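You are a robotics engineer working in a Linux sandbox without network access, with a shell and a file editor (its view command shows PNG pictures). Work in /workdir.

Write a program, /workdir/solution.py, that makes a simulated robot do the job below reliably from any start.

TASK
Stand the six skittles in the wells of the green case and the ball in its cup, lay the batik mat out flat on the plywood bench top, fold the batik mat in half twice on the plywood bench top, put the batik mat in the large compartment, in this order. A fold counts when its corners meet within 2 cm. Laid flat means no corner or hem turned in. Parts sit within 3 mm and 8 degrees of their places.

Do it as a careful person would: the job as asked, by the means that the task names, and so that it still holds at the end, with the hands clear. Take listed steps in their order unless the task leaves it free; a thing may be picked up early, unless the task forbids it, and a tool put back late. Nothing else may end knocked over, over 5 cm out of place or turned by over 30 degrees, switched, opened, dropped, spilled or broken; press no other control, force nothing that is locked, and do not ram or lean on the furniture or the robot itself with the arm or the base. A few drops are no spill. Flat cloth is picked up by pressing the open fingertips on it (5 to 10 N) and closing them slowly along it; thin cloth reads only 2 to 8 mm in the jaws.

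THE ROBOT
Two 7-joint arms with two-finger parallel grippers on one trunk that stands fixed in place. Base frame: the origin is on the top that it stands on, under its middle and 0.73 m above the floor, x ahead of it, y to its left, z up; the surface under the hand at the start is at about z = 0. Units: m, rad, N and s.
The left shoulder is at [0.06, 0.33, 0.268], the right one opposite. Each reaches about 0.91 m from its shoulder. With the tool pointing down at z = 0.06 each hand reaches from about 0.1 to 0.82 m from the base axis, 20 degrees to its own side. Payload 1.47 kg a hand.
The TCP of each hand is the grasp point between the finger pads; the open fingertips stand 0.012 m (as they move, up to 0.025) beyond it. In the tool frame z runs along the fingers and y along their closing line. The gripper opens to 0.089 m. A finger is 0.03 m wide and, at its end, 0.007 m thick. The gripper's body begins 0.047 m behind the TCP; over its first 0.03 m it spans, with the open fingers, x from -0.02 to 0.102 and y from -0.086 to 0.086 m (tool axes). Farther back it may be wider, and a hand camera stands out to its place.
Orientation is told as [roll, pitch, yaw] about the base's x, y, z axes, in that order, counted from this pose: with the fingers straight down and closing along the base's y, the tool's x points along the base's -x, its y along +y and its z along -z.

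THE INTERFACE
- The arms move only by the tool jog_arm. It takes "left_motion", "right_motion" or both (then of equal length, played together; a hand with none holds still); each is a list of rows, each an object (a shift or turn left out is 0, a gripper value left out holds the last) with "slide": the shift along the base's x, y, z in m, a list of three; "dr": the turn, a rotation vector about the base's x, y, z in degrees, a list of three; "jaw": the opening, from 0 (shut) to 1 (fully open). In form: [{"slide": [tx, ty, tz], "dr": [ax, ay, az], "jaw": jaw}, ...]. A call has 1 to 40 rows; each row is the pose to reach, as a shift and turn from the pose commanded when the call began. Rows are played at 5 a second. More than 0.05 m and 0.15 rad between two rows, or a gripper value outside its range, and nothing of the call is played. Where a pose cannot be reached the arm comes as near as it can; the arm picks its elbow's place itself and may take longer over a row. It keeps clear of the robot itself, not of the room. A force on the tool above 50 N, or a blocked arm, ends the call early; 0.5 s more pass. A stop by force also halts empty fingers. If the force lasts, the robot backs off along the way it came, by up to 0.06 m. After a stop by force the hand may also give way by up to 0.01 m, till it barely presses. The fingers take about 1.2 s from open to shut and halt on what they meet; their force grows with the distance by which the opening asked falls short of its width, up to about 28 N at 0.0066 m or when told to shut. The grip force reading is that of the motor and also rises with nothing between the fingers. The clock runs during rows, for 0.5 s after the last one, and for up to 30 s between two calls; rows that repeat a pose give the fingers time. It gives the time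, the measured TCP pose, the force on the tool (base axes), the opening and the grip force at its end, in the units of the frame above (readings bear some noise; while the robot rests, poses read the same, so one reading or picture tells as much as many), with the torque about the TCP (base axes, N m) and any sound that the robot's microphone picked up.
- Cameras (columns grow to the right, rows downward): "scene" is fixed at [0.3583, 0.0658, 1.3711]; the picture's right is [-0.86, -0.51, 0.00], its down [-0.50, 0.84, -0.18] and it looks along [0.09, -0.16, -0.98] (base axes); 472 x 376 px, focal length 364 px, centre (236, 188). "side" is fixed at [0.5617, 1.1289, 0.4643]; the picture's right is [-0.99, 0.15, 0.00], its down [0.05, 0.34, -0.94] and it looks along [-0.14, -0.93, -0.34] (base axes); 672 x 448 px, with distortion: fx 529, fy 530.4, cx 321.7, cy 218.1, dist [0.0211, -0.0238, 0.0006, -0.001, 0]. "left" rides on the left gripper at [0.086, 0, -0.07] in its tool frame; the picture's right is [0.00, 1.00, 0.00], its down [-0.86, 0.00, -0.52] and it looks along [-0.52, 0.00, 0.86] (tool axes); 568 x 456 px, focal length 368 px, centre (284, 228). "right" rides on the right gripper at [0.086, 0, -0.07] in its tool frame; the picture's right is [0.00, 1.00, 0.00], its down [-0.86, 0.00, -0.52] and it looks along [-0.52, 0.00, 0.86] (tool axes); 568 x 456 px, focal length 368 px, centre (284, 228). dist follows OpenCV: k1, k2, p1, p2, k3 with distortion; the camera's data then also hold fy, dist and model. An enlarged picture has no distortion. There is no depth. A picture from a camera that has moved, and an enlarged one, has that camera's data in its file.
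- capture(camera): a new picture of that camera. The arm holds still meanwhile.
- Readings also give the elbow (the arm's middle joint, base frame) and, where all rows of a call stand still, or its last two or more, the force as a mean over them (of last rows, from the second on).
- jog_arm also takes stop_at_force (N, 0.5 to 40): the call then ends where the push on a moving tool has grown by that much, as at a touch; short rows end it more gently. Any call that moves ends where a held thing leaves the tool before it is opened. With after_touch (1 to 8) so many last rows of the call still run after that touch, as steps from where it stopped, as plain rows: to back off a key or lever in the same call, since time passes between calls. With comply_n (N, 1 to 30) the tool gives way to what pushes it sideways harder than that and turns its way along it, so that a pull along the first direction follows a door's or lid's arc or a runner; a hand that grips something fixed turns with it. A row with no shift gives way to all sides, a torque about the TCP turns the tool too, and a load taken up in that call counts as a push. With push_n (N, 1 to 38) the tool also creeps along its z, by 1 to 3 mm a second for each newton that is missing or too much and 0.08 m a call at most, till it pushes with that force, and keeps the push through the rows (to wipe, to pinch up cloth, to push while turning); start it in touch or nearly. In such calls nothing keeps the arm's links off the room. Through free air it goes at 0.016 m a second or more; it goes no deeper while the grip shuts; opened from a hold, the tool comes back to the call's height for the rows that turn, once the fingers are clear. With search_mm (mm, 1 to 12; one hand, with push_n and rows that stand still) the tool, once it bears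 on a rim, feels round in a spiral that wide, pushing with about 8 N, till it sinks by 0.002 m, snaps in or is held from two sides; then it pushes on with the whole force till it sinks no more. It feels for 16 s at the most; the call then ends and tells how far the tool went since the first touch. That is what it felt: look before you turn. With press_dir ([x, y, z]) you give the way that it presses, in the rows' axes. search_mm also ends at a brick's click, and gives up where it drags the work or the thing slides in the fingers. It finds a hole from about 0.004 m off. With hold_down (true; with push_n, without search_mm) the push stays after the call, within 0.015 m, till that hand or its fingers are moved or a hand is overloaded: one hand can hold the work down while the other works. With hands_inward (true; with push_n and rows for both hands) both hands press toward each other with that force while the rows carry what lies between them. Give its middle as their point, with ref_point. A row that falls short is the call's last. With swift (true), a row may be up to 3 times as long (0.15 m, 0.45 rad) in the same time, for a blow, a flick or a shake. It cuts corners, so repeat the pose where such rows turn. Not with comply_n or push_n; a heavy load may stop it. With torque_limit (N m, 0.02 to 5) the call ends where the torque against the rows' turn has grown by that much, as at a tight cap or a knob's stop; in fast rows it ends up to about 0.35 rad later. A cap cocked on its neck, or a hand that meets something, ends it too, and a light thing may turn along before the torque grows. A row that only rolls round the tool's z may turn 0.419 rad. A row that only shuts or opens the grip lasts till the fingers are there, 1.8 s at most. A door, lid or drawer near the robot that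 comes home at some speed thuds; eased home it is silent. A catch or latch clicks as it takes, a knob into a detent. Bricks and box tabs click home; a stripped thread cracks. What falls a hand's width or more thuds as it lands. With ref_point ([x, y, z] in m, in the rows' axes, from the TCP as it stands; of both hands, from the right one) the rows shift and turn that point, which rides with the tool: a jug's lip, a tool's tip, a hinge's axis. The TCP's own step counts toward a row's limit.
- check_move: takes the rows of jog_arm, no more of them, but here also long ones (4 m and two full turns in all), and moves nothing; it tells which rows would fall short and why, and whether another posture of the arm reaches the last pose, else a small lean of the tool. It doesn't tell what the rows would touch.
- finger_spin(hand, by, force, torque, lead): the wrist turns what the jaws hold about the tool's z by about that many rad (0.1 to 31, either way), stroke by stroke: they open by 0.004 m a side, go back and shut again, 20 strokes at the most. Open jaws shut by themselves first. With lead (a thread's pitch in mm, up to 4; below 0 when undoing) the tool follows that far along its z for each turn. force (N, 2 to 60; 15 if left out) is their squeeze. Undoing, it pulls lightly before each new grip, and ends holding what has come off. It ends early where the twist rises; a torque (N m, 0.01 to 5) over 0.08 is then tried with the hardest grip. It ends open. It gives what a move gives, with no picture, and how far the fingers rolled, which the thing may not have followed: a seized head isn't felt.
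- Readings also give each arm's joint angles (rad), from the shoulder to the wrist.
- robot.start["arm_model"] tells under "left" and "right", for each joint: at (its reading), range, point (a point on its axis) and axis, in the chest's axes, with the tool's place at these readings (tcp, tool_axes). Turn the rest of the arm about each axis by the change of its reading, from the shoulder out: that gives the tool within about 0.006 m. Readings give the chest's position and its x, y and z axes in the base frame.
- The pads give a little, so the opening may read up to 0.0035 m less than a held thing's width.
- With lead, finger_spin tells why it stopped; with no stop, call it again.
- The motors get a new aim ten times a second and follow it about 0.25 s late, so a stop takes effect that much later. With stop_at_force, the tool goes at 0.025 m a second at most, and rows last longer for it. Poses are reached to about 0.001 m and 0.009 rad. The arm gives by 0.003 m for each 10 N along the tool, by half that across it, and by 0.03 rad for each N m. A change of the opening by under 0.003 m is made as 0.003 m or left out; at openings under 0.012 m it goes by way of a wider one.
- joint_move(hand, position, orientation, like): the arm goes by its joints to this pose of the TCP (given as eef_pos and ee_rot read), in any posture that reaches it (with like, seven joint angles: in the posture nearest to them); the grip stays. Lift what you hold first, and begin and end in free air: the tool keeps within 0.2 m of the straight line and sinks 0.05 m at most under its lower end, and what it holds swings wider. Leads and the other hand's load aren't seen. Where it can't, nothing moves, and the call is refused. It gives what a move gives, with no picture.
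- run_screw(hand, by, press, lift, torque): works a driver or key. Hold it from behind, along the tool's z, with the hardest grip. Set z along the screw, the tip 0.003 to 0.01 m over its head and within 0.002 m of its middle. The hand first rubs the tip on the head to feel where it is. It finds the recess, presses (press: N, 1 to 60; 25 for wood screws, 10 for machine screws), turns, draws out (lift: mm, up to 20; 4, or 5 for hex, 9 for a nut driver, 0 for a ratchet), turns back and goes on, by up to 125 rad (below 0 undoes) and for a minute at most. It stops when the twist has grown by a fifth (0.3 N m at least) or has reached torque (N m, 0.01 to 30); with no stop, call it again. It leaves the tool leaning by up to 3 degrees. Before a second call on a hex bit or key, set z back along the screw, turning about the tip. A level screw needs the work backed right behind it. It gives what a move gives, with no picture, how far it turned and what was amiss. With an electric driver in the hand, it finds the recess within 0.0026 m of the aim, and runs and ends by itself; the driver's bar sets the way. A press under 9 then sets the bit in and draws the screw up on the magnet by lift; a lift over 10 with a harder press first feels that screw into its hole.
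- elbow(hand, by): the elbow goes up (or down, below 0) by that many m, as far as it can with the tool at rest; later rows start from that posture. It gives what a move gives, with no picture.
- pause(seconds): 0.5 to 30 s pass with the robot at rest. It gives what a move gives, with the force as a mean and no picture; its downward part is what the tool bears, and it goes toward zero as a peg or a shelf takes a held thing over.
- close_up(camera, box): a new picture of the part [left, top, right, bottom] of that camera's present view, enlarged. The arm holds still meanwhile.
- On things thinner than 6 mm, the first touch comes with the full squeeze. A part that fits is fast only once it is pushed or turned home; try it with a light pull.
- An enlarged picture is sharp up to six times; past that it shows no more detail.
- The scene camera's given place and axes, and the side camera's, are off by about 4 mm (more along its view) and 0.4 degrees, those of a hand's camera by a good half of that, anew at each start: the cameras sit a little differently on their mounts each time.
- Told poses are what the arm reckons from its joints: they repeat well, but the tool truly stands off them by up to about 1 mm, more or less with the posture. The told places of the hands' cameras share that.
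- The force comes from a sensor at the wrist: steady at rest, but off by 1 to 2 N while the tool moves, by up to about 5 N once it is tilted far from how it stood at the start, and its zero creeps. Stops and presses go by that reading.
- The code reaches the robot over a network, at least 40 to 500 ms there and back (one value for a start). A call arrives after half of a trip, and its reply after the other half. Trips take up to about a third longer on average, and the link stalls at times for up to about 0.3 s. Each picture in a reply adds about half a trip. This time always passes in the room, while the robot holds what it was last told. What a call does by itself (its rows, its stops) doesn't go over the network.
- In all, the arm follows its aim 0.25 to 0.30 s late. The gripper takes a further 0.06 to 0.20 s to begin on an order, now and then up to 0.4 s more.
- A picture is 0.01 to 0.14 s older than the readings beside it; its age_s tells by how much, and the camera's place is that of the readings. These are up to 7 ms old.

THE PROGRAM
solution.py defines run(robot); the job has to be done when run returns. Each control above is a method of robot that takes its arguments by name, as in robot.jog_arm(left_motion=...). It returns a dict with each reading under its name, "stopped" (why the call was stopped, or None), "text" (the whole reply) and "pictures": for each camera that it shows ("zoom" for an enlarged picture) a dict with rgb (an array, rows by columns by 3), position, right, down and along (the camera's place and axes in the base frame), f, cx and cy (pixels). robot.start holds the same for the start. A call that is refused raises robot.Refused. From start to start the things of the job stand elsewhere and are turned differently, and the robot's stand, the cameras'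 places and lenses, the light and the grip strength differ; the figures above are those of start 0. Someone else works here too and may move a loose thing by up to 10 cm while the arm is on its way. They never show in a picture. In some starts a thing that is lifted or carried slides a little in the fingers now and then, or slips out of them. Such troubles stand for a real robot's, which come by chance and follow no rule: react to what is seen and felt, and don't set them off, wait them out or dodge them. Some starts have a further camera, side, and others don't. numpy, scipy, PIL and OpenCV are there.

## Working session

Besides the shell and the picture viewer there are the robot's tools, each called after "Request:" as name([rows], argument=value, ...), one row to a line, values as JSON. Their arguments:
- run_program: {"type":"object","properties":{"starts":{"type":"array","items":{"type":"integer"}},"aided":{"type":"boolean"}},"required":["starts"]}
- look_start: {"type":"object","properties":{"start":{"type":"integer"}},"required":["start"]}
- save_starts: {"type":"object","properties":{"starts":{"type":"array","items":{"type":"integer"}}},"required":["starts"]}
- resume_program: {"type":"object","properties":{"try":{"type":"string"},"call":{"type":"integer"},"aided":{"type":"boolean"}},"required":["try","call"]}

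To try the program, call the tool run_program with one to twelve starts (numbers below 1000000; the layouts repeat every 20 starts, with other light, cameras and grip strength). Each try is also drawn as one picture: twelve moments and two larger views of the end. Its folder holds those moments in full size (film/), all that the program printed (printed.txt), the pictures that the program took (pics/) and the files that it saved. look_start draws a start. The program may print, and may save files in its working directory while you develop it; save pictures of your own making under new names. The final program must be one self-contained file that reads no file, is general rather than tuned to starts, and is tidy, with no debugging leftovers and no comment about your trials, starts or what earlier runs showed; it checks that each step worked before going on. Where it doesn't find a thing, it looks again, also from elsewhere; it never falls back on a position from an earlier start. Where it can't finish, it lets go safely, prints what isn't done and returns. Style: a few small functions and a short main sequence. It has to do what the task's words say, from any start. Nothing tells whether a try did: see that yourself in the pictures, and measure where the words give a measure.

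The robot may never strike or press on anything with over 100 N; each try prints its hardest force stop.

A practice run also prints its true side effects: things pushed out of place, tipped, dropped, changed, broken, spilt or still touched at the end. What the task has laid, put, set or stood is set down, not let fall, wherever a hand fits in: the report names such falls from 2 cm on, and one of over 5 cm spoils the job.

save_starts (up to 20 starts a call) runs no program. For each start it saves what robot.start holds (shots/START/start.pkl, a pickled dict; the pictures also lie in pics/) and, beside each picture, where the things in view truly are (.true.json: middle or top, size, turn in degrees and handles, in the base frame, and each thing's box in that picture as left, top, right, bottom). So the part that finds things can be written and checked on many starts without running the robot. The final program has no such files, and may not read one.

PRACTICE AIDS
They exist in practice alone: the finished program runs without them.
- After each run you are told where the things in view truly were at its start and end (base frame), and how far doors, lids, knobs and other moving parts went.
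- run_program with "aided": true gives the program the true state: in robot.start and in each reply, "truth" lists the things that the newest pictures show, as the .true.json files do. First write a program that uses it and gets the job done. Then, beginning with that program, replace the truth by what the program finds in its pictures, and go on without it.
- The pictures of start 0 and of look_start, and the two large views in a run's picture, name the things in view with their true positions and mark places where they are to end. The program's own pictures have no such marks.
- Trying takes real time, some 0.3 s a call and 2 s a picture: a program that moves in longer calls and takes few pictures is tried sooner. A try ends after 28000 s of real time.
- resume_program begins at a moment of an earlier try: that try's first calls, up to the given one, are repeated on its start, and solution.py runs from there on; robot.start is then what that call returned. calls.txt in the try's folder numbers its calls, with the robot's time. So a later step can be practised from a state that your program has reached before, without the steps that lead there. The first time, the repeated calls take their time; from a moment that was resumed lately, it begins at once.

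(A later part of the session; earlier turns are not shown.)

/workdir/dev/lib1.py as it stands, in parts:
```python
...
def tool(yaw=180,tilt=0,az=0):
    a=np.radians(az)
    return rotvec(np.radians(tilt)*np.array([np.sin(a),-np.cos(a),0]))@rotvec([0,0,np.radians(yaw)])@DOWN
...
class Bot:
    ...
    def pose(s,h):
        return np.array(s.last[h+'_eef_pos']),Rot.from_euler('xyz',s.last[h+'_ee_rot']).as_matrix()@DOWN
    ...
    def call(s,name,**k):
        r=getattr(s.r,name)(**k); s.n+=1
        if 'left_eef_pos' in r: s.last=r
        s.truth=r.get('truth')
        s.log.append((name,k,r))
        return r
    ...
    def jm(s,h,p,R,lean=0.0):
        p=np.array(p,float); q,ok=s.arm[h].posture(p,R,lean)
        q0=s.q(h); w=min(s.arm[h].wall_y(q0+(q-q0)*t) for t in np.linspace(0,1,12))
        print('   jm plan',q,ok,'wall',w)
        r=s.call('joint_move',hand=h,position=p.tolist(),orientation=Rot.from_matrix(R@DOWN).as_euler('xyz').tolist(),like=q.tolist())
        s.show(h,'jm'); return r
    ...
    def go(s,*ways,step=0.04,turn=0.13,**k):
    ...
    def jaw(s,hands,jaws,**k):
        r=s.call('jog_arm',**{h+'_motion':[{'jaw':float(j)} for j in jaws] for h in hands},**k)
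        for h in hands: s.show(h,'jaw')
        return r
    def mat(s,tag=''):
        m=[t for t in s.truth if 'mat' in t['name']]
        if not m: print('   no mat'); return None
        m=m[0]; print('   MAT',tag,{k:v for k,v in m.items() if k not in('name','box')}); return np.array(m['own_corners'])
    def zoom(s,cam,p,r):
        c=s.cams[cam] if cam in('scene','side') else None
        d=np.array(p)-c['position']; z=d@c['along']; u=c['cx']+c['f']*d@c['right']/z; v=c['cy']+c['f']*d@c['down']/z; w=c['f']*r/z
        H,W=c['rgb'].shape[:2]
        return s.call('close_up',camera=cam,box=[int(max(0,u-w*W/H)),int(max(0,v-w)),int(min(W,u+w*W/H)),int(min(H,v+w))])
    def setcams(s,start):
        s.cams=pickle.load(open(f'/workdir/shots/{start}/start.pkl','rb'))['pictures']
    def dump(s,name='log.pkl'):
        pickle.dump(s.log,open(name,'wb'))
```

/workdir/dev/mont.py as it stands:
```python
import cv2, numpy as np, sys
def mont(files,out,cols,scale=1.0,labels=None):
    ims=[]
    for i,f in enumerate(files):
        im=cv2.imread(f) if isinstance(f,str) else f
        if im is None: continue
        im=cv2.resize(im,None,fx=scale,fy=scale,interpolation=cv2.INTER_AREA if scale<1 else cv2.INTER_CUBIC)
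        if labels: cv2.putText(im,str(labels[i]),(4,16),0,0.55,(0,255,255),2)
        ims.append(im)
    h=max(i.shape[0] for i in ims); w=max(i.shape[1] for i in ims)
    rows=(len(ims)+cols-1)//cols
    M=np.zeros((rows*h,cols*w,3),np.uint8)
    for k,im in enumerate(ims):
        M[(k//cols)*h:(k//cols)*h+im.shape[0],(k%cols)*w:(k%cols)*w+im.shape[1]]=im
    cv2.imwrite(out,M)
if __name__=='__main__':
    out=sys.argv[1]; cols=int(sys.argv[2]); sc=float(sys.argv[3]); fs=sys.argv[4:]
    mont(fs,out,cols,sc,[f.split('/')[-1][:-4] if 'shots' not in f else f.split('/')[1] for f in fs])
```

```bash
cd /workdir; R=$(ls -d runs/* | tail -1); cat $R/printed.txt; ls $R/pics/*.png
```

```text
   MAT  {'centre': [0.32, 0.183, 0.023], 'corners': [[0.207, 0.194, 0.005], [0.249, 0.099, 0.005], [0.426, 0.185, 0.001], [0.359, 0.287, 0.019]], 'top_z': 0.079, 'own_corners': [[0.356, 0.086, 0.001], [0.202, 0.17, 0.005], [0.237, 0.152, 0.013], [0.426, 0.185, 0.001]], 'lies_open': 0.24}
   jm plan [-0.4133 -0.4191  0.6333  2.1562  0.2502  1.3373  0.1185] True wall -0.43244390344942885
#1 jm right [0.4197, -0.2001, 0.3002] [  -0.2    0.  -180. ] F [0.0, -0.3, -0.2] open 0.0888 0.0 q [-0.41 -0.42  0.63  2.16  0.26  1.34  0.11] wall -0.391 t 3.9 []
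   jm plan [ 0.2477  0.3715 -0.0026  1.7198 -0.2319  0.5515  0.4122] True wall 0.15868249650197724
#2 jm left [0.7199, 0.1801, 0.2396] [  -0.1   30.1 -180. ] F [1.0, -0.1, 0.3] open 0.0888 0.1 q [ 0.25  0.37 -0.    1.72 -0.24  0.55  0.42] wall 0.159 t 8.0 []
#4 go left [0.7605, 0.0896, 0.1398] [  0.2  29.8 163.4] F [1.0, -0.2, 0.4] open 0.0888 0.2 q [ 0.23  0.71  0.13  1.5  -0.21  0.42  0.18] wall 0.140 t 10.2 []
#6 go left [0.7195, 0.0905, 0.1403] [-9.5  3.  89.2] F [0.2, -0.2, 0.2] open 0.0888 0.2 q [ 0.08  0.81  0.43  1.23 -0.38  1.   -1.04] wall 0.173 t 13.6 []
#8 go left [0.6804, 0.0898, 0.1407] [   9.9    0.4 -109.8] F [0.2, 0.0, 0.2] open 0.0888 0.0 q [ 0.44  0.62 -0.09  1.48  0.05  0.87  1.57] wall 0.106 t 19.1 []
#10 go left [0.3591, 0.15, 0.249] [   0.2   15.2 -179.8] F [0.6, 0.0, 0.4] open 0.0888 0.1 q [ 0.59 -0.61  0.03  2.59 -0.16  0.94  0.7 ] wall 0.267 t 22.3 []
#12 go left [0.4071, 0.1852, 0.1] [ -0.1  -0.4 179.8] F [0.0, 0.1, 0.1] open 0.0528 0.1 q [ 0.56 -0.09 -0.16  2.55 -0.02  0.69  0.41] wall 0.182 t 24.4 []
#14 go left [0.4051, 0.1853, 0.0408] [  0.    0.1 179.9] F [-0.1, 0.1, 0.1] open 0.0528 0.1 q [ 0.55  0.07 -0.15  2.6   0.02  0.47  0.38] wall 0.152 t 25.9 []
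#15 go left [0.406, 0.1846, 0.0266] [  0.    0.2 179.8] F [0.2, 0.0, 1.1] open 0.0528 0.2 q [ 0.55  0.12 -0.14  2.6   0.04  0.42  0.37] wall 0.144 t 27.8 ["stopped in row 5 (left hand): the force on the tool changed by as much as was asked; the commanded pose now lies on the row's line, as far along as the tool got"]
#17 jaw left [0.407, 0.1837, 0.0286] [   0.1    0.4 -179.9] F [-0.3, 0.3, 7.0] open 0.0041 28.4 q [ 0.55  0.11 -0.14  2.6   0.04  0.43  0.38] wall 0.144 t 33.3 []
   MAT  {'centre': [0.327, 0.189, 0.018], 'corners': [[0.201, 0.165, 0.005], [0.254, 0.097, 0.008], [0.436, 0.18, 0.013], [0.342, 0.303, 0.028]], 'top_z': 0.061, 'own_corners': [[0.366, 0.106, 0.001], [0.201, 0.165, 0.005], [0.249, 0.172, 0.018], [0.436, 0.18, 0.013]], 'lies_open': 0.27}
#20 go left [0.4045, 0.186, 0.147] [   0.     0.3 -179.9] F [0.0, 0.2, -0.2] open 0.0041 27.9 q [ 0.53 -0.21 -0.13  2.52 -0.04  0.83  0.43] wall 0.203 t 36.4 []
   MAT  {'centre': [0.332, 0.19, 0.058], 'corners': [[0.203, 0.157, 0.005], [0.341, 0.096, 0.047], [0.434, 0.184, 0.132], [0.3, 0.288, 0.011]], 'top_z': 0.154, 'own_corners': [[0.418, 0.186, 0.031], [0.203, 0.157, 0.005], [0.245, 0.177, 0.021], [0.434, 0.184, 0.132]], 'lies_open': 0.24}
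#22 go left [0.3807, 0.1001, 0.5496] [   0.1    0.3 -179.9] F [-0.2, 0.3, -0.3] open 0.0041 27.9 q [ 0.57  0.02  0.05  1.04 -0.    2.08  0.62] wall 0.185 t 41.4 []
   MAT  {'centre': [0.35, 0.098, 0.379], 'corners': [[0.304, 0.127, 0.264], [0.332, 0.03, 0.185], [0.42, 0.054, 0.431], [0.351, 0.15, 0.234]], 'top_z': 0.553, 'own_corners': [[0.396, 0.11, 0.435], [0.332, 0.03, 0.185], [0.332, 0.154, 0.164], [0.41, 0.099, 0.534]], 'lies_open': 0.09}
runs/003_start0/pics/000_left.png
runs/003_start0/pics/000_right.png
runs/003_start0/pics/000_scene.png
runs/003_start0/pics/000_side.png
runs/003_start0/pics/004_left.png
runs/003_start0/pics/006_left.png
runs/003_start0/pics/009_left.png
runs/003_start0/pics/012_left.png
runs/003_start0/pics/014_left.png
runs/003_start0/pics/017_left.png
runs/003_start0/pics/020_zoom.png
runs/003_start0/pics/023_zoom.png
runs/003_start0/pics/024_left.png
runs/003_start0/pics/026_side.png
runs/003_start0/pics/029_side.png
runs/003_start0/pics/030_left.png
runs/003_start0/pics/031_scene.png
```

```bash
cd /workdir; R=runs/003_start0/pics; python3 dev/mont.py dev/m1.png 3 1 $R/0{04,06,09,12,14,17}_left.png;  python3 dev/mont.py dev/m2.png 3 1 $R/020_zoom.png $R/023_zoom.png $R/024_left.png $R/026_side.png $R/029_side.png $R/030_left.png
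```

```text
(no output)
```

View /workdir/dev/m1.png

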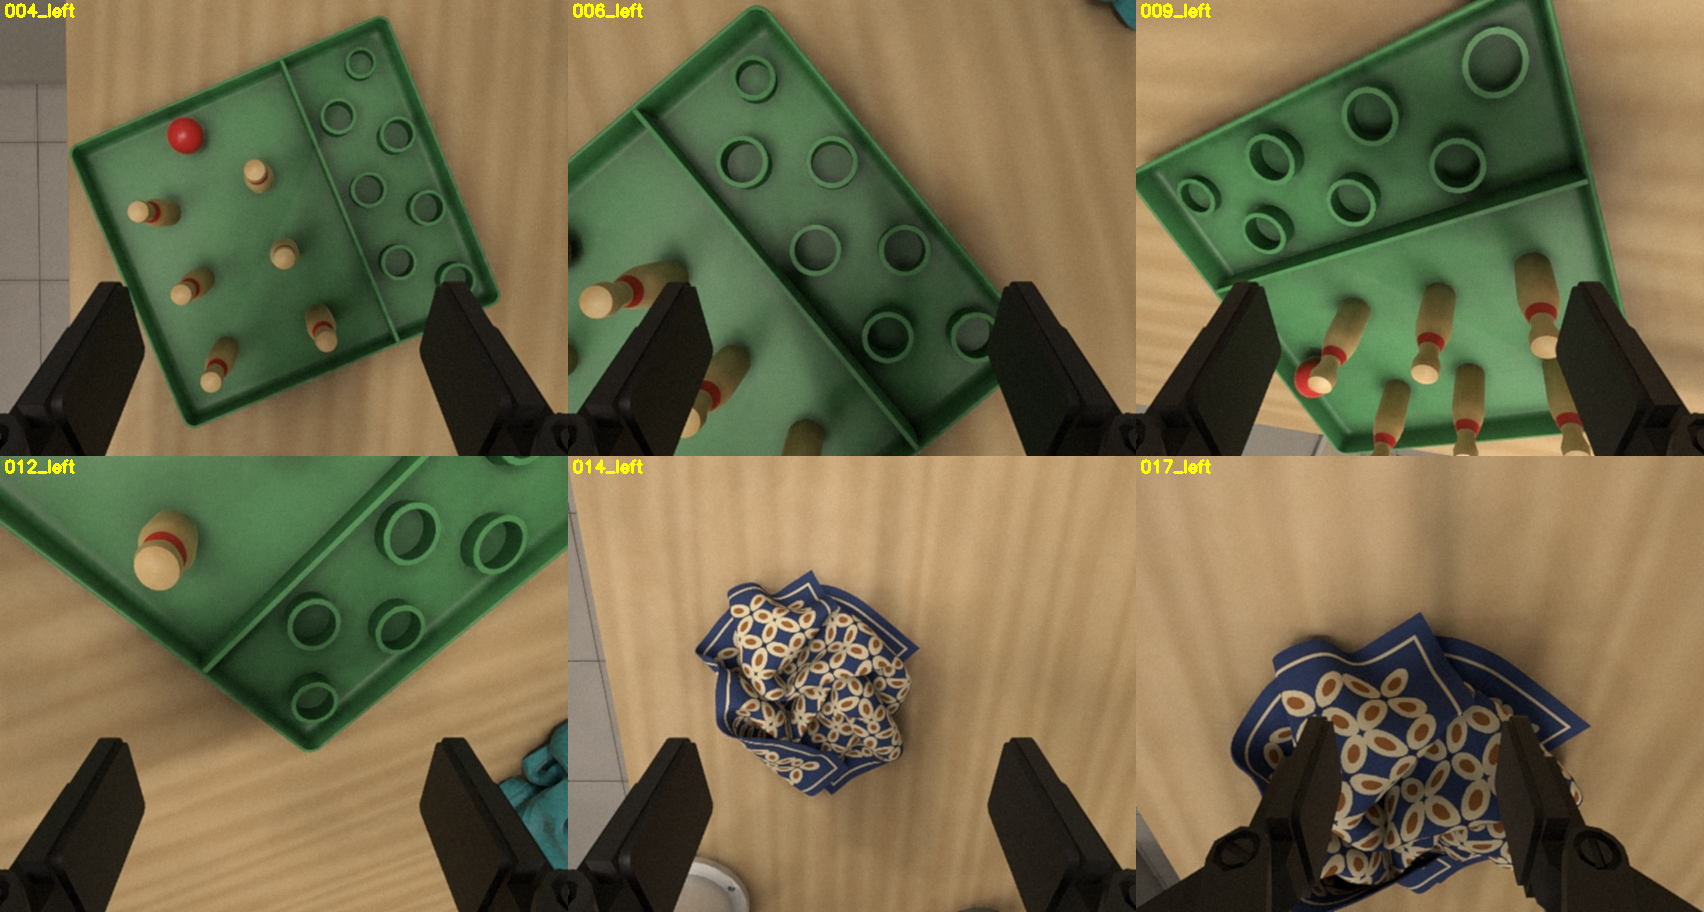

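View /workdir/dev/m2.png

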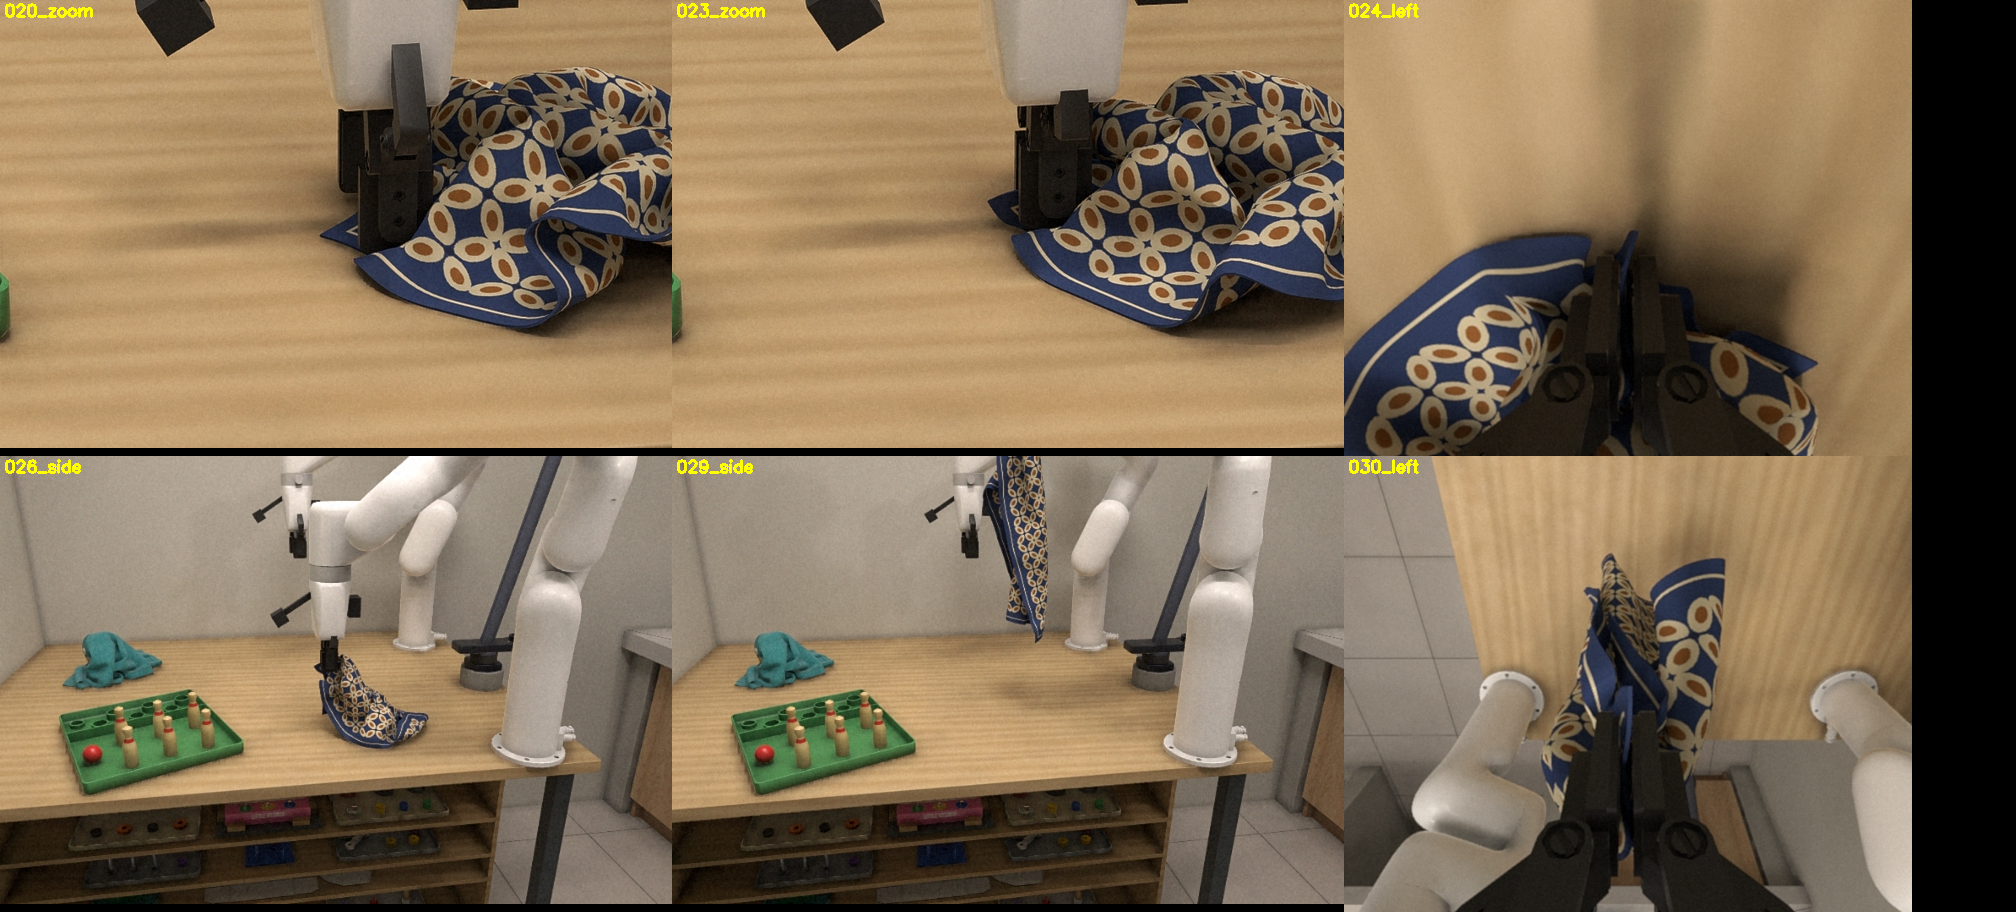

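```bash
cd /workdir; cat >> dev/lib1.py <<'E'
def pinch(b,grips,jaw=0.4,force=7,rows=8,z0=0.06,look=None):
    "grips: hand->(xy,R)"
    hs=list(grips)
    b.go({h:([*g[0][:2],max(z0+0.04,b.pose(h)[0][2]*0)],g[1]) for h,g in grips.items()},{h:([*g[0][:2],z0],g[1]) for h,g in grips.items()},jaw=jaw)
    b.go({h:([*g[0][:2],0.03],g[1]) for h,g in grips.items()},step=0.015)
    b.jaw(hs,[jaw]*4,push_n=force)
    if look: look()
    b.jaw(hs,np.linspace(jaw,0,rows).tolist()+[0,0],push_n=force)
    if look: look()
E
cat dev/lib1.py > solution.py; cat >> solution.py <<'E'
def run(robot):
    b=Bot(robot); b.setcams(0)
    b.go({'right':([0.5,-0.3,0.3],None)})
    b.go({'left':([0.33,-0.05,0.5],None)},{'left':([0.33,-0.05,0.38],None)},{'left':([0.33,0.1,0.15],None)},{'left':([0.38,0.25,0.04],None)},step=0.03)
    b.jaw(['left'],[0.5])
    b.go({'left':([0.45,0.35,0.25],None)})
    b.zoom('scene',[0.33,0.05,0],0.3); b.call('capture',camera='side'); C=b.mat()
    b.dump()
E
```

```text
(no output)
```

Request:
resume_program(try="003_start0", call=22, aided=true)

```text
start 0: the program ran to its end; ended at 54 s after 6 calls; force stops 0; side effects: none; picture: runs/004_start0/film.png
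truly, at the start (base frame, m): green game case middle [0.752, 0.179, 0.012], turned 23.0 degrees; red ball middle [0.829, 0.266, 0.02], turned 23.0 degrees; wooden skittle middle [0.667, 0.149, 0.041], turned 23.0 degrees; wooden skittle middle [0.727, 0.18, 0.041], turned 23.0 degrees; wooden skittle middle [0.792, 0.201, 0.041], turned 23.0 degrees; wooden skittle middle [0.636, 0.234, 0.041], turned 23.0 degrees; wooden skittle middle [0.701, 0.255, 0.041], turned 23.0 degrees; wooden skittle middle [0.762, 0.286, 0.041], turned 23.0 degrees; batik mat middle [0.32, 0.183, 0.023], its own corners [[0.356, 0.086, 0.001], [0.202, 0.17, 0.005], [0.237, 0.152, 0.013], [0.426, 0.185, 0.001]], 24% lying open; plywood bench top top [0.546, -0.058, 0.0], turned -180.0 degrees; large compartment top [0.733, 0.224, 0.004], turned 23.0 degrees
truly, at the end (base frame, m): green game case middle [0.752, 0.179, 0.012], turned 23.0 degrees; red ball middle [0.829, 0.266, 0.02], turned 23.0 degrees; wooden skittle middle [0.667, 0.149, 0.041], turned 23.0 degrees; wooden skittle middle [0.727, 0.18, 0.041], turned 23.0 degrees; wooden skittle middle [0.792, 0.201, 0.041], turned 23.0 degrees; wooden skittle middle [0.636, 0.234, 0.041], turned 23.0 degrees; wooden skittle middle [0.701, 0.255, 0.041], turned 23.0 degrees; wooden skittle middle [0.762, 0.286, 0.041], turned 23.0 degrees; batik mat middle [0.322, 0.124, 0.014], its own corners [[0.377, 0.169, 0.003], [0.298, -0.078, 0.006], [0.267, 0.041, 0.001], [0.41, 0.275, 0.007]], 37% lying open; plywood bench top top [0.546, -0.058, 0.0], turned -180.0 degrees; large compartment top [0.733, 0.224, 0.004], turned 23.0 degrees
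#1 go right [0.5009, -0.3002, 0.3006] [  -0.3   -0.1 -179.9] F [0.0, -0.4, -0.2] open 0.0888 0.0 q [-0.52 -0.15  0.55  1.97  0.09  1.3  -0.  ] wall -0.432 t 43.0 []
#2 go left [0.3794, 0.2498, 0.0409] [   0.1    0.3 -179.9] F [0.0, -0.3, 0.5] open 0.0041 27.6 q [ 0.48 -0.06 -0.25  2.76 -0.04  0.44  0.27] wall 0.186 t 49.2 []
#3 jaw left [0.3792, 0.2501, 0.0405] [   0.1    0.3 -179.9] F [0.0, 0.2, 0.1] open 0.0439 0.1 q [ 0.48 -0.06 -0.25  2.76 -0.03  0.44  0.27] wall 0.186 t 50.8 []
#4 go left [0.4509, 0.3504, 0.2501] [   0.1    0.3 -179.9] F [-0.1, 0.0, 0.1] open 0.0439 0.0 q [ 0.39 -0.3  -0.4   2.26 -0.13  1.16  0.06] wall 0.240 t 53.2 []
   MAT  {'centre': [0.322, 0.124, 0.014], 'corners': [[0.228, -0.005, 0.027], [0.298, -0.078, 0.006], [0.41, 0.275, 0.007], [0.36, 0.292, 0.013]], 'top_z': 0.052, 'own_corners': [[0.377, 0.169, 0.003], [0.298, -0.078, 0.006], [0.267, 0.041, 0.001], [0.41, 0.275, 0.007]], 'lies_open': 0.37}
```

```bash
cd /workdir; cat > dev/last.sh <<'E'
#!/bin/bash
# last.sh [cols] [scale] : print the newest run and tile its pictures
cd /workdir; R=$(ls -d runs/* | tail -1); echo $R; cat $R/printed.txt | cut -c1-${W:-330}
python3 dev/mont.py dev/m1.png ${1:-3} ${2:-1} $(ls $R/pics/*.png | grep -v /000_ | tail -${N:-12}); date
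E
chmod +x dev/last.sh; dev/last.sh 2 1.4
```

```text
runs/004_start0
#1 go right [0.5009, -0.3002, 0.3006] [  -0.3   -0.1 -179.9] F [0.0, -0.4, -0.2] open 0.0888 0.0 q [-0.52 -0.15  0.55  1.97  0.09  1.3  -0.  ] wall -0.432 t 43.0 []
#2 go left [0.3794, 0.2498, 0.0409] [   0.1    0.3 -179.9] F [0.0, -0.3, 0.5] open 0.0041 27.6 q [ 0.48 -0.06 -0.25  2.76 -0.04  0.44  0.27] wall 0.186 t 49.2 []
#3 jaw left [0.3792, 0.2501, 0.0405] [   0.1    0.3 -179.9] F [0.0, 0.2, 0.1] open 0.0439 0.1 q [ 0.48 -0.06 -0.25  2.76 -0.03  0.44  0.27] wall 0.186 t 50.8 []
#4 go left [0.4509, 0.3504, 0.2501] [   0.1    0.3 -179.9] F [-0.1, 0.0, 0.1] open 0.0439 0.0 q [ 0.39 -0.3  -0.4   2.26 -0.13  1.16  0.06] wall 0.240 t 53.2 []
   MAT  {'centre': [0.322, 0.124, 0.014], 'corners': [[0.228, -0.005, 0.027], [0.298, -0.078, 0.006], [0.41, 0.275, 0.007], [0.36, 0.292, 0.013]], 'top_z': 0.052, 'own_corners': [[0.377, 0.169, 0.003], [0.298, -0.078, 0.006], [0.267, 0.041, 0.001], [0.41, 0.275, 0.007]], 'lies_open': 0.37}
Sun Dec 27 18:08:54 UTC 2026
```

View /workdir/dev/m1.png

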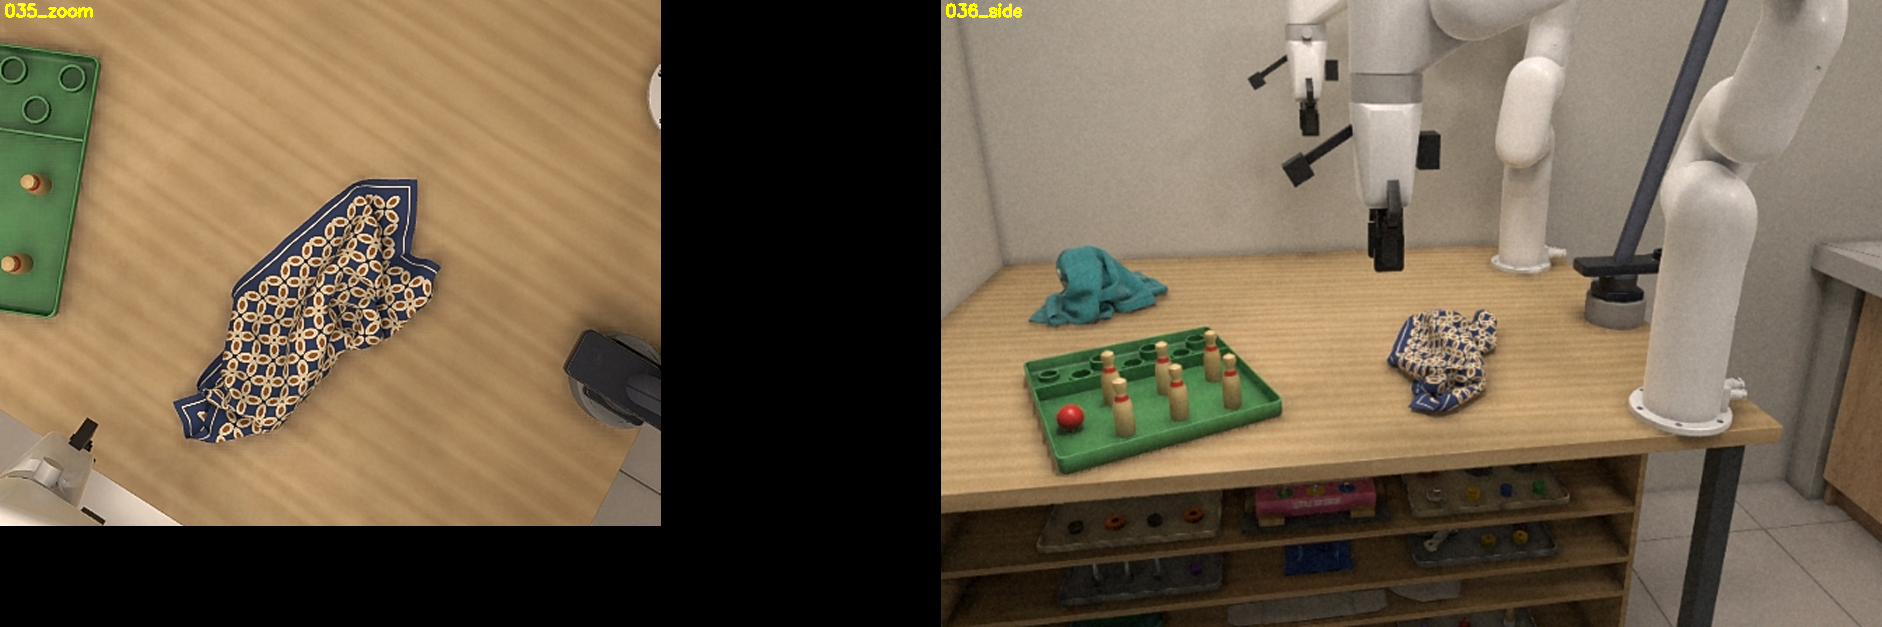

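```bash
cd /workdir; cat runs/004_start0/calls.txt | tail -8; cat dev/lib1.py > solution.py; cat >> solution.py <<'E'
def run(robot):
    b=Bot(robot); b.setcams(0)
    c=np.array([0.298,-0.078]); d=np.array([np.cos(np.radians(75)),np.sin(np.radians(75))])
    b.go({'left':([0.45,0.4,0.25],None)})
    b.jm('right',[*c,0.15],tool(255),0.05)
    pinch(b,{'right':(c+0.022*d,tool(255))},jaw=0.4,look=lambda:b.call('capture',camera='right'))
    b.go({'right':([0.33,-0.05,0.2],None)},{'right':([0.38,-0.0,0.58],None)},step=0.04,hold=5)
    b.zoom('side',[0.38,0,0.3],0.3); b.call('capture',camera='right'); b.mat()
    b.go({'right':([0.35,0.15,0.55],None)},{'right':([0.35,0.15,0.47],None)},{'right':([0.35,0.0,0.15],None)},{'right':([0.35,-0.22,0.04],None)},step=0.03)
    b.zoom('scene',[0.33,0.0,0],0.3); b.call('capture',camera='side'); C=b.mat()
    b.dump()
E
```

```text
21 36.6 s capture
22 41.4 s jog_arm
23 43.0 s jog_arm
24 49.2 s jog_arm
25 50.8 s jog_arm
26 53.2 s jog_arm
27 53.4 s close_up
28 53.8 s capture
```

Request:
resume_program(try="004_start0", call=26, aided=true)

```text
start 0: the program ran to its end; ended at 72 s after 14 calls; force stops 0; side effects: none; picture: runs/005_start0/film.png
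truly, at the start (base frame, m): green game case middle [0.752, 0.179, 0.012], turned 23.0 degrees; red ball middle [0.829, 0.266, 0.02], turned 23.0 degrees; wooden skittle middle [0.667, 0.149, 0.041], turned 23.0 degrees; wooden skittle middle [0.727, 0.18, 0.041], turned 23.0 degrees; wooden skittle middle [0.792, 0.201, 0.041], turned 23.0 degrees; wooden skittle middle [0.636, 0.234, 0.041], turned 23.0 degrees; wooden skittle middle [0.701, 0.255, 0.041], turned 23.0 degrees; wooden skittle middle [0.762, 0.286, 0.041], turned 23.0 degrees; batik mat middle [0.32, 0.183, 0.023], its own corners [[0.356, 0.086, 0.001], [0.202, 0.17, 0.005], [0.237, 0.152, 0.013], [0.426, 0.185, 0.001]], 24% lying open; plywood bench top top [0.546, -0.058, 0.0], turned -180.0 degrees; large compartment top [0.733, 0.224, 0.004], turned 23.0 degrees
truly, at the end (base frame, m): green game case middle [0.752, 0.179, 0.012], turned 23.0 degrees; red ball middle [0.829, 0.266, 0.02], turned 23.0 degrees; wooden skittle middle [0.667, 0.149, 0.041], turned 23.0 degrees; wooden skittle middle [0.727, 0.18, 0.041], turned 23.0 degrees; wooden skittle middle [0.792, 0.201, 0.041], turned 23.0 degrees; wooden skittle middle [0.636, 0.234, 0.041], turned 23.0 degrees; wooden skittle middle [0.701, 0.255, 0.041], turned 23.0 degrees; wooden skittle middle [0.762, 0.286, 0.041], turned 23.0 degrees; batik mat middle [0.322, 0.124, 0.014], its own corners [[0.377, 0.169, 0.003], [0.296, -0.079, 0.002], [0.267, 0.041, 0.001], [0.41, 0.275, 0.007]], 37% lying open; plywood bench top top [0.546, -0.058, 0.0], turned -180.0 degrees; large compartment top [0.733, 0.224, 0.004], turned 23.0 degrees
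#1 go left [0.4492, 0.3997, 0.2498] [   0.2    0.3 -179.9] F [-0.3, 0.3, 0.1] open 0.0439 0.0 q [ 0.34 -0.3  -0.47  2.25 -0.14  1.16 -0.05] wall 0.242 t 54.4 []
   jm plan [ 0.3188 -0.3463  0.4904  2.5899  0.2105  0.8708 -0.6615] True wall -0.43105680319724593
#2 jm right [0.2976, -0.0777, 0.1502] [   0.1   -0.2 -104.9] F [0.2, -0.3, -0.1] open 0.0888 0.0 q [ 0.3  -0.35  0.51  2.59  0.22  0.87 -0.66] wall -0.427 t 56.3 []
#3 go right [0.3039, -0.0562, 0.0597] [  -0.1    0.2 -105.1] F [0.0, -0.2, -0.1] open 0.0355 0.0 q [ 0.25 -0.01  0.59  2.62  0.02  0.53 -0.48] wall -0.394 t 57.9 []
#4 go right [0.3035, -0.058, 0.0296] [   0.     0.1 -105.1] F [0.2, -0.1, -0.3] open 0.0355 0.0 q [ 0.25  0.1   0.57  2.63 -0.12  0.43 -0.38] wall -0.388 t 59.1 []
#5 jaw right [0.3048, -0.0564, 0.026] [   0.     0.4 -105. ] F [-1.8, -2.3, 10.2] open 0.036 1.7 q [ 0.26  0.12  0.56  2.63 -0.15  0.41 -0.36] wall -0.387 t 60.6 []
#7 jaw right [0.3051, -0.0563, 0.026] [   0.1    0.4 -104.8] F [0.5, -1.0, 6.9] open 0.0 22.8 q [ 0.26  0.12  0.56  2.63 -0.15  0.41 -0.36] wall -0.387 t 65.6 []
#9 go right [0.3749, -0.004, 0.5489] [  -0.1    0.1 -105. ] F [-0.3, -0.2, -0.4] open 0.0 22.5 q [ 0.65  0.48  0.49  0.37 -0.3   2.33 -0.42] wall -0.344 t 69.9 ['right hand out of reach, approached as far as the arm can: row 15 (row 15: the arm is stretched; short by 0.027 m and 0.0 rad)']
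   MAT  {'centre': [0.322, 0.124, 0.014], 'corners': [[0.227, -0.005, 0.026], [0.296, -0.079, 0.002], [0.41, 0.275, 0.007], [0.36, 0.292, 0.013]], 'top_z': 0.052, 'own_corners': [[0.377, 0.169, 0.003], [0.296, -0.079, 0.002], [0.267, 0.041, 0.001], [0.41, 0.275, 0.007]], 'lies_open': 0.37}
#12 go right [0.3729, 0.0024, 0.5477] [   0.3    0.2 -105.1] F [-0.1, -0.2, -0.3] open 0.0 23.1 q [ 0.65  0.42  0.42  0.47 -0.22  2.26 -0.41] wall -0.352 t 71.6 ['right hand out of reach, approached as far as the arm can: row 1 (row 1: the arm is stretched; short by 0.019 m and 0.0 rad)']
   MAT  {'centre': [0.322, 0.124, 0.014], 'corners': [[0.227, -0.005, 0.026], [0.296, -0.079, 0.002], [0.41, 0.275, 0.007], [0.36, 0.292, 0.013]], 'top_z': 0.052, 'own_corners': [[0.377, 0.169, 0.003], [0.296, -0.079, 0.002], [0.267, 0.041, 0.001], [0.41, 0.275, 0.007]], 'lies_open': 0.37}
```

```bash
cd /workdir; dev/last.sh 3 1 | tail -1
```

```text
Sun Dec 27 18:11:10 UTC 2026
```

View /workdir/dev/m1.png

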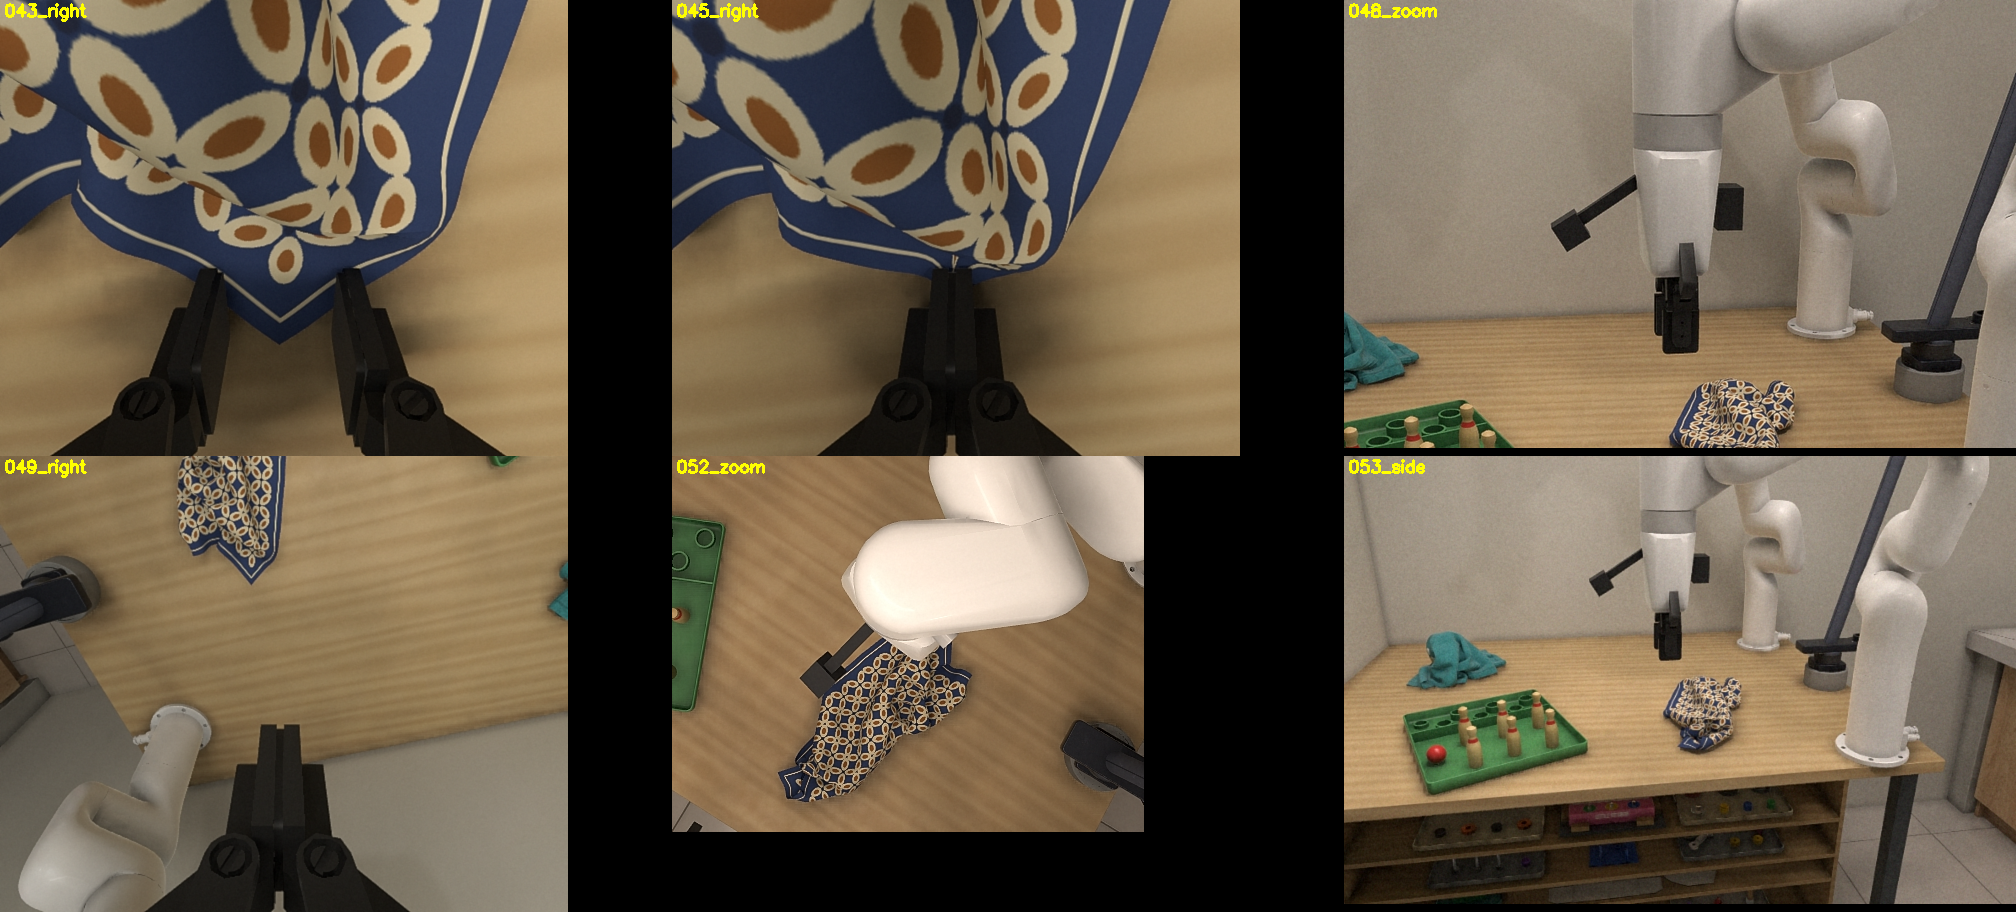

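```bash
cd /workdir; cat dev/lib1.py > solution.py; cat >> solution.py <<'E'
def run(robot):
    b=Bot(robot); b.setcams(0)
    c=np.array([0.298,-0.078]); d=np.array([np.cos(np.radians(75)),np.sin(np.radians(75))])
    b.go({'left':([0.45,0.4,0.25],None)})
    b.jm('right',[*c,0.15],tool(255),0.05)
    for inset,jaw in [(0.022,0.7),(0.032,0.7),(0.04,0.8)]:
        pinch(b,{'right':(c+inset*d,tool(255))},jaw=jaw,rows=12,look=lambda:b.call('capture',camera='right'))
        if b.last['right_opening']>0.001: break
    b.go({'right':([0.33,-0.1,0.2],None)},{'right':([0.35,-0.1,0.56],None)},step=0.04,hold=5)
    b.call('capture',camera='side'); b.call('capture',camera='right'); b.mat()
    b.go({'right':([0.35,0.1,0.48],None)},{'right':([0.35,0.1,0.42],None)},{'right':([0.35,0.0,0.15],None)},{'right':([0.35,-0.22,0.04],None)},step=0.03)
    b.zoom('scene',[0.33,0.0,0],0.3); b.call('capture',camera='side'); C=b.mat()
    b.dump()
E
```

```text
(no output)
```

Request:
resume_program(try="004_start0", call=26, aided=true)

```text
start 0: the program ran to its end; ended at 81 s after 14 calls; force stops 0; side effects: game mat is still touched; picture: runs/006_start0/film.png
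truly, at the start (base frame, m): green game case middle [0.752, 0.179, 0.012], turned 23.0 degrees; red ball middle [0.829, 0.266, 0.02], turned 23.0 degrees; wooden skittle middle [0.667, 0.149, 0.041], turned 23.0 degrees; wooden skittle middle [0.727, 0.18, 0.041], turned 23.0 degrees; wooden skittle middle [0.792, 0.201, 0.041], turned 23.0 degrees; wooden skittle middle [0.636, 0.234, 0.041], turned 23.0 degrees; wooden skittle middle [0.701, 0.255, 0.041], turned 23.0 degrees; wooden skittle middle [0.762, 0.286, 0.041], turned 23.0 degrees; batik mat middle [0.32, 0.183, 0.023], its own corners [[0.356, 0.086, 0.001], [0.202, 0.17, 0.005], [0.237, 0.152, 0.013], [0.426, 0.185, 0.001]], 24% lying open; plywood bench top top [0.546, -0.058, 0.0], turned -180.0 degrees; large compartment top [0.733, 0.224, 0.004], turned 23.0 degrees
truly, at the end (base frame, m): green game case middle [0.752, 0.179, 0.012], turned 23.0 degrees; red ball middle [0.829, 0.266, 0.02], turned 23.0 degrees; wooden skittle middle [0.667, 0.149, 0.041], turned 23.0 degrees; wooden skittle middle [0.727, 0.18, 0.041], turned 23.0 degrees; wooden skittle middle [0.792, 0.201, 0.041], turned 23.0 degrees; wooden skittle middle [0.636, 0.234, 0.041], turned 23.0 degrees; wooden skittle middle [0.701, 0.255, 0.041], turned 23.0 degrees; wooden skittle middle [0.762, 0.286, 0.041], turned 23.0 degrees; batik mat middle [0.339, -0.017, 0.013], its own corners [[0.383, 0.037, 0.001], [0.345, -0.239, 0.031], [0.309, -0.024, 0.001], [0.342, 0.118, 0.003]], 33% lying open; plywood bench top top [0.546, -0.058, 0.0], turned -180.0 degrees; large compartment top [0.733, 0.224, 0.004], turned 23.0 degrees; toy kettle middle [0.315, -0.038, -0.283], turned -165.0 degrees; pan support middle [0.218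, -0.038, -0.286], turned -180.0 degrees; toy stove body middle [0.526, 0.002, -0.266], turned -180.0 degrees; kettle tray middle [0.226, 0.002, -0.298], turned -180.0 degrees; kettle lid middle [0.316, 0.047, -0.29], turned -180.0 degrees
#1 go left [0.4495, 0.3999, 0.2497] [   0.2    0.3 -179.9] F [-0.1, 0.3, 0.1] open 0.0439 0.0 q [ 0.34 -0.3  -0.47  2.25 -0.14  1.16 -0.05] wall 0.242 t 54.4 []
   jm plan [ 0.3188 -0.3463  0.4904  2.5899  0.2105  0.8708 -0.6615] True wall -0.43105680319724593
#2 jm right [0.2976, -0.0779, 0.1501] [  -0.2   -0.1 -105.1] F [0.1, -0.4, -0.1] open 0.0888 0.0 q [ 0.31 -0.35  0.5   2.59  0.22  0.88 -0.66] wall -0.427 t 56.5 []
#3 go right [0.3035, -0.0565, 0.0601] [   0.1    0.2 -105.1] F [0.2, -0.1, -0.2] open 0.0619 0.0 q [ 0.26 -0.02  0.59  2.62  0.02  0.53 -0.48] wall -0.394 t 58.2 []
#4 go right [0.3045, -0.0569, 0.0299] [   0.1    0.  -104.6] F [-0.1, -0.1, 0.0] open 0.0619 0.0 q [ 0.26  0.1   0.56  2.63 -0.13  0.43 -0.38] wall -0.387 t 59.6 []
#5 jaw right [0.3058, -0.056, 0.0215] [   0.2    0.4 -104.7] F [-1.5, -2.2, 9.6] open 0.0629 3.0 q [ 0.27  0.13  0.54  2.62 -0.18  0.4  -0.35] wall -0.385 t 61.2 []
#7 jaw right [0.3061, -0.0556, 0.0262] [   0.3    0.5 -104.9] F [0.1, -1.6, 7.1] open 0.0024 28.0 q [ 0.26  0.12  0.55  2.62 -0.16  0.41 -0.35] wall -0.386 t 67.5 []
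#9 go right [0.3481, -0.1015, 0.5573] [   0.     0.  -104.8] F [-0.2, -0.3, -0.5] open 0.0024 28.4 q [ 0.23 -0.06  0.4   1.09  0.03  2.1  -0.67] wall -0.437 t 72.6 []
   MAT  {'centre': [0.356, -0.078, 0.314], 'corners': [[0.294, -0.075, 0.298], [0.369, -0.177, 0.276], [0.425, -0.048, 0.163], [0.339, -0.005, 0.148]], 'top_z': 0.552, 'own_corners': [[0.356, -0.115, 0.173], [0.343, -0.12, 0.549], [0.294, -0.075, 0.298], [0.326, -0.043, 0.083]], 'lies_open': 0.11}
#12 go right [0.3501, -0.2205, 0.0396] [   0.3   -0.1 -104.8] F [-0.3, 0.1, -0.1] open 0.0024 28.1 q [ 0.15 -0.11  0.22  2.82  0.05  0.43 -0.99] wall -0.436 t 80.1 []
   MAT  {'centre': [0.339, -0.017, 0.013], 'corners': [[0.299, 0.175, 0.006], [0.345, -0.239, 0.031], [0.345, -0.239, 0.031], [0.38, 0.127, 0.005]], 'top_z': 0.043, 'own_corners': [[0.383, 0.037, 0.001], [0.345, -0.239, 0.031], [0.309, -0.024, 0.001], [0.342, 0.118, 0.003]], 'lies_open': 0.33}
```

```bash
cd /workdir; dev/last.sh 3 1 | tail -1
```

```text
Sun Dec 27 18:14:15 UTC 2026
```

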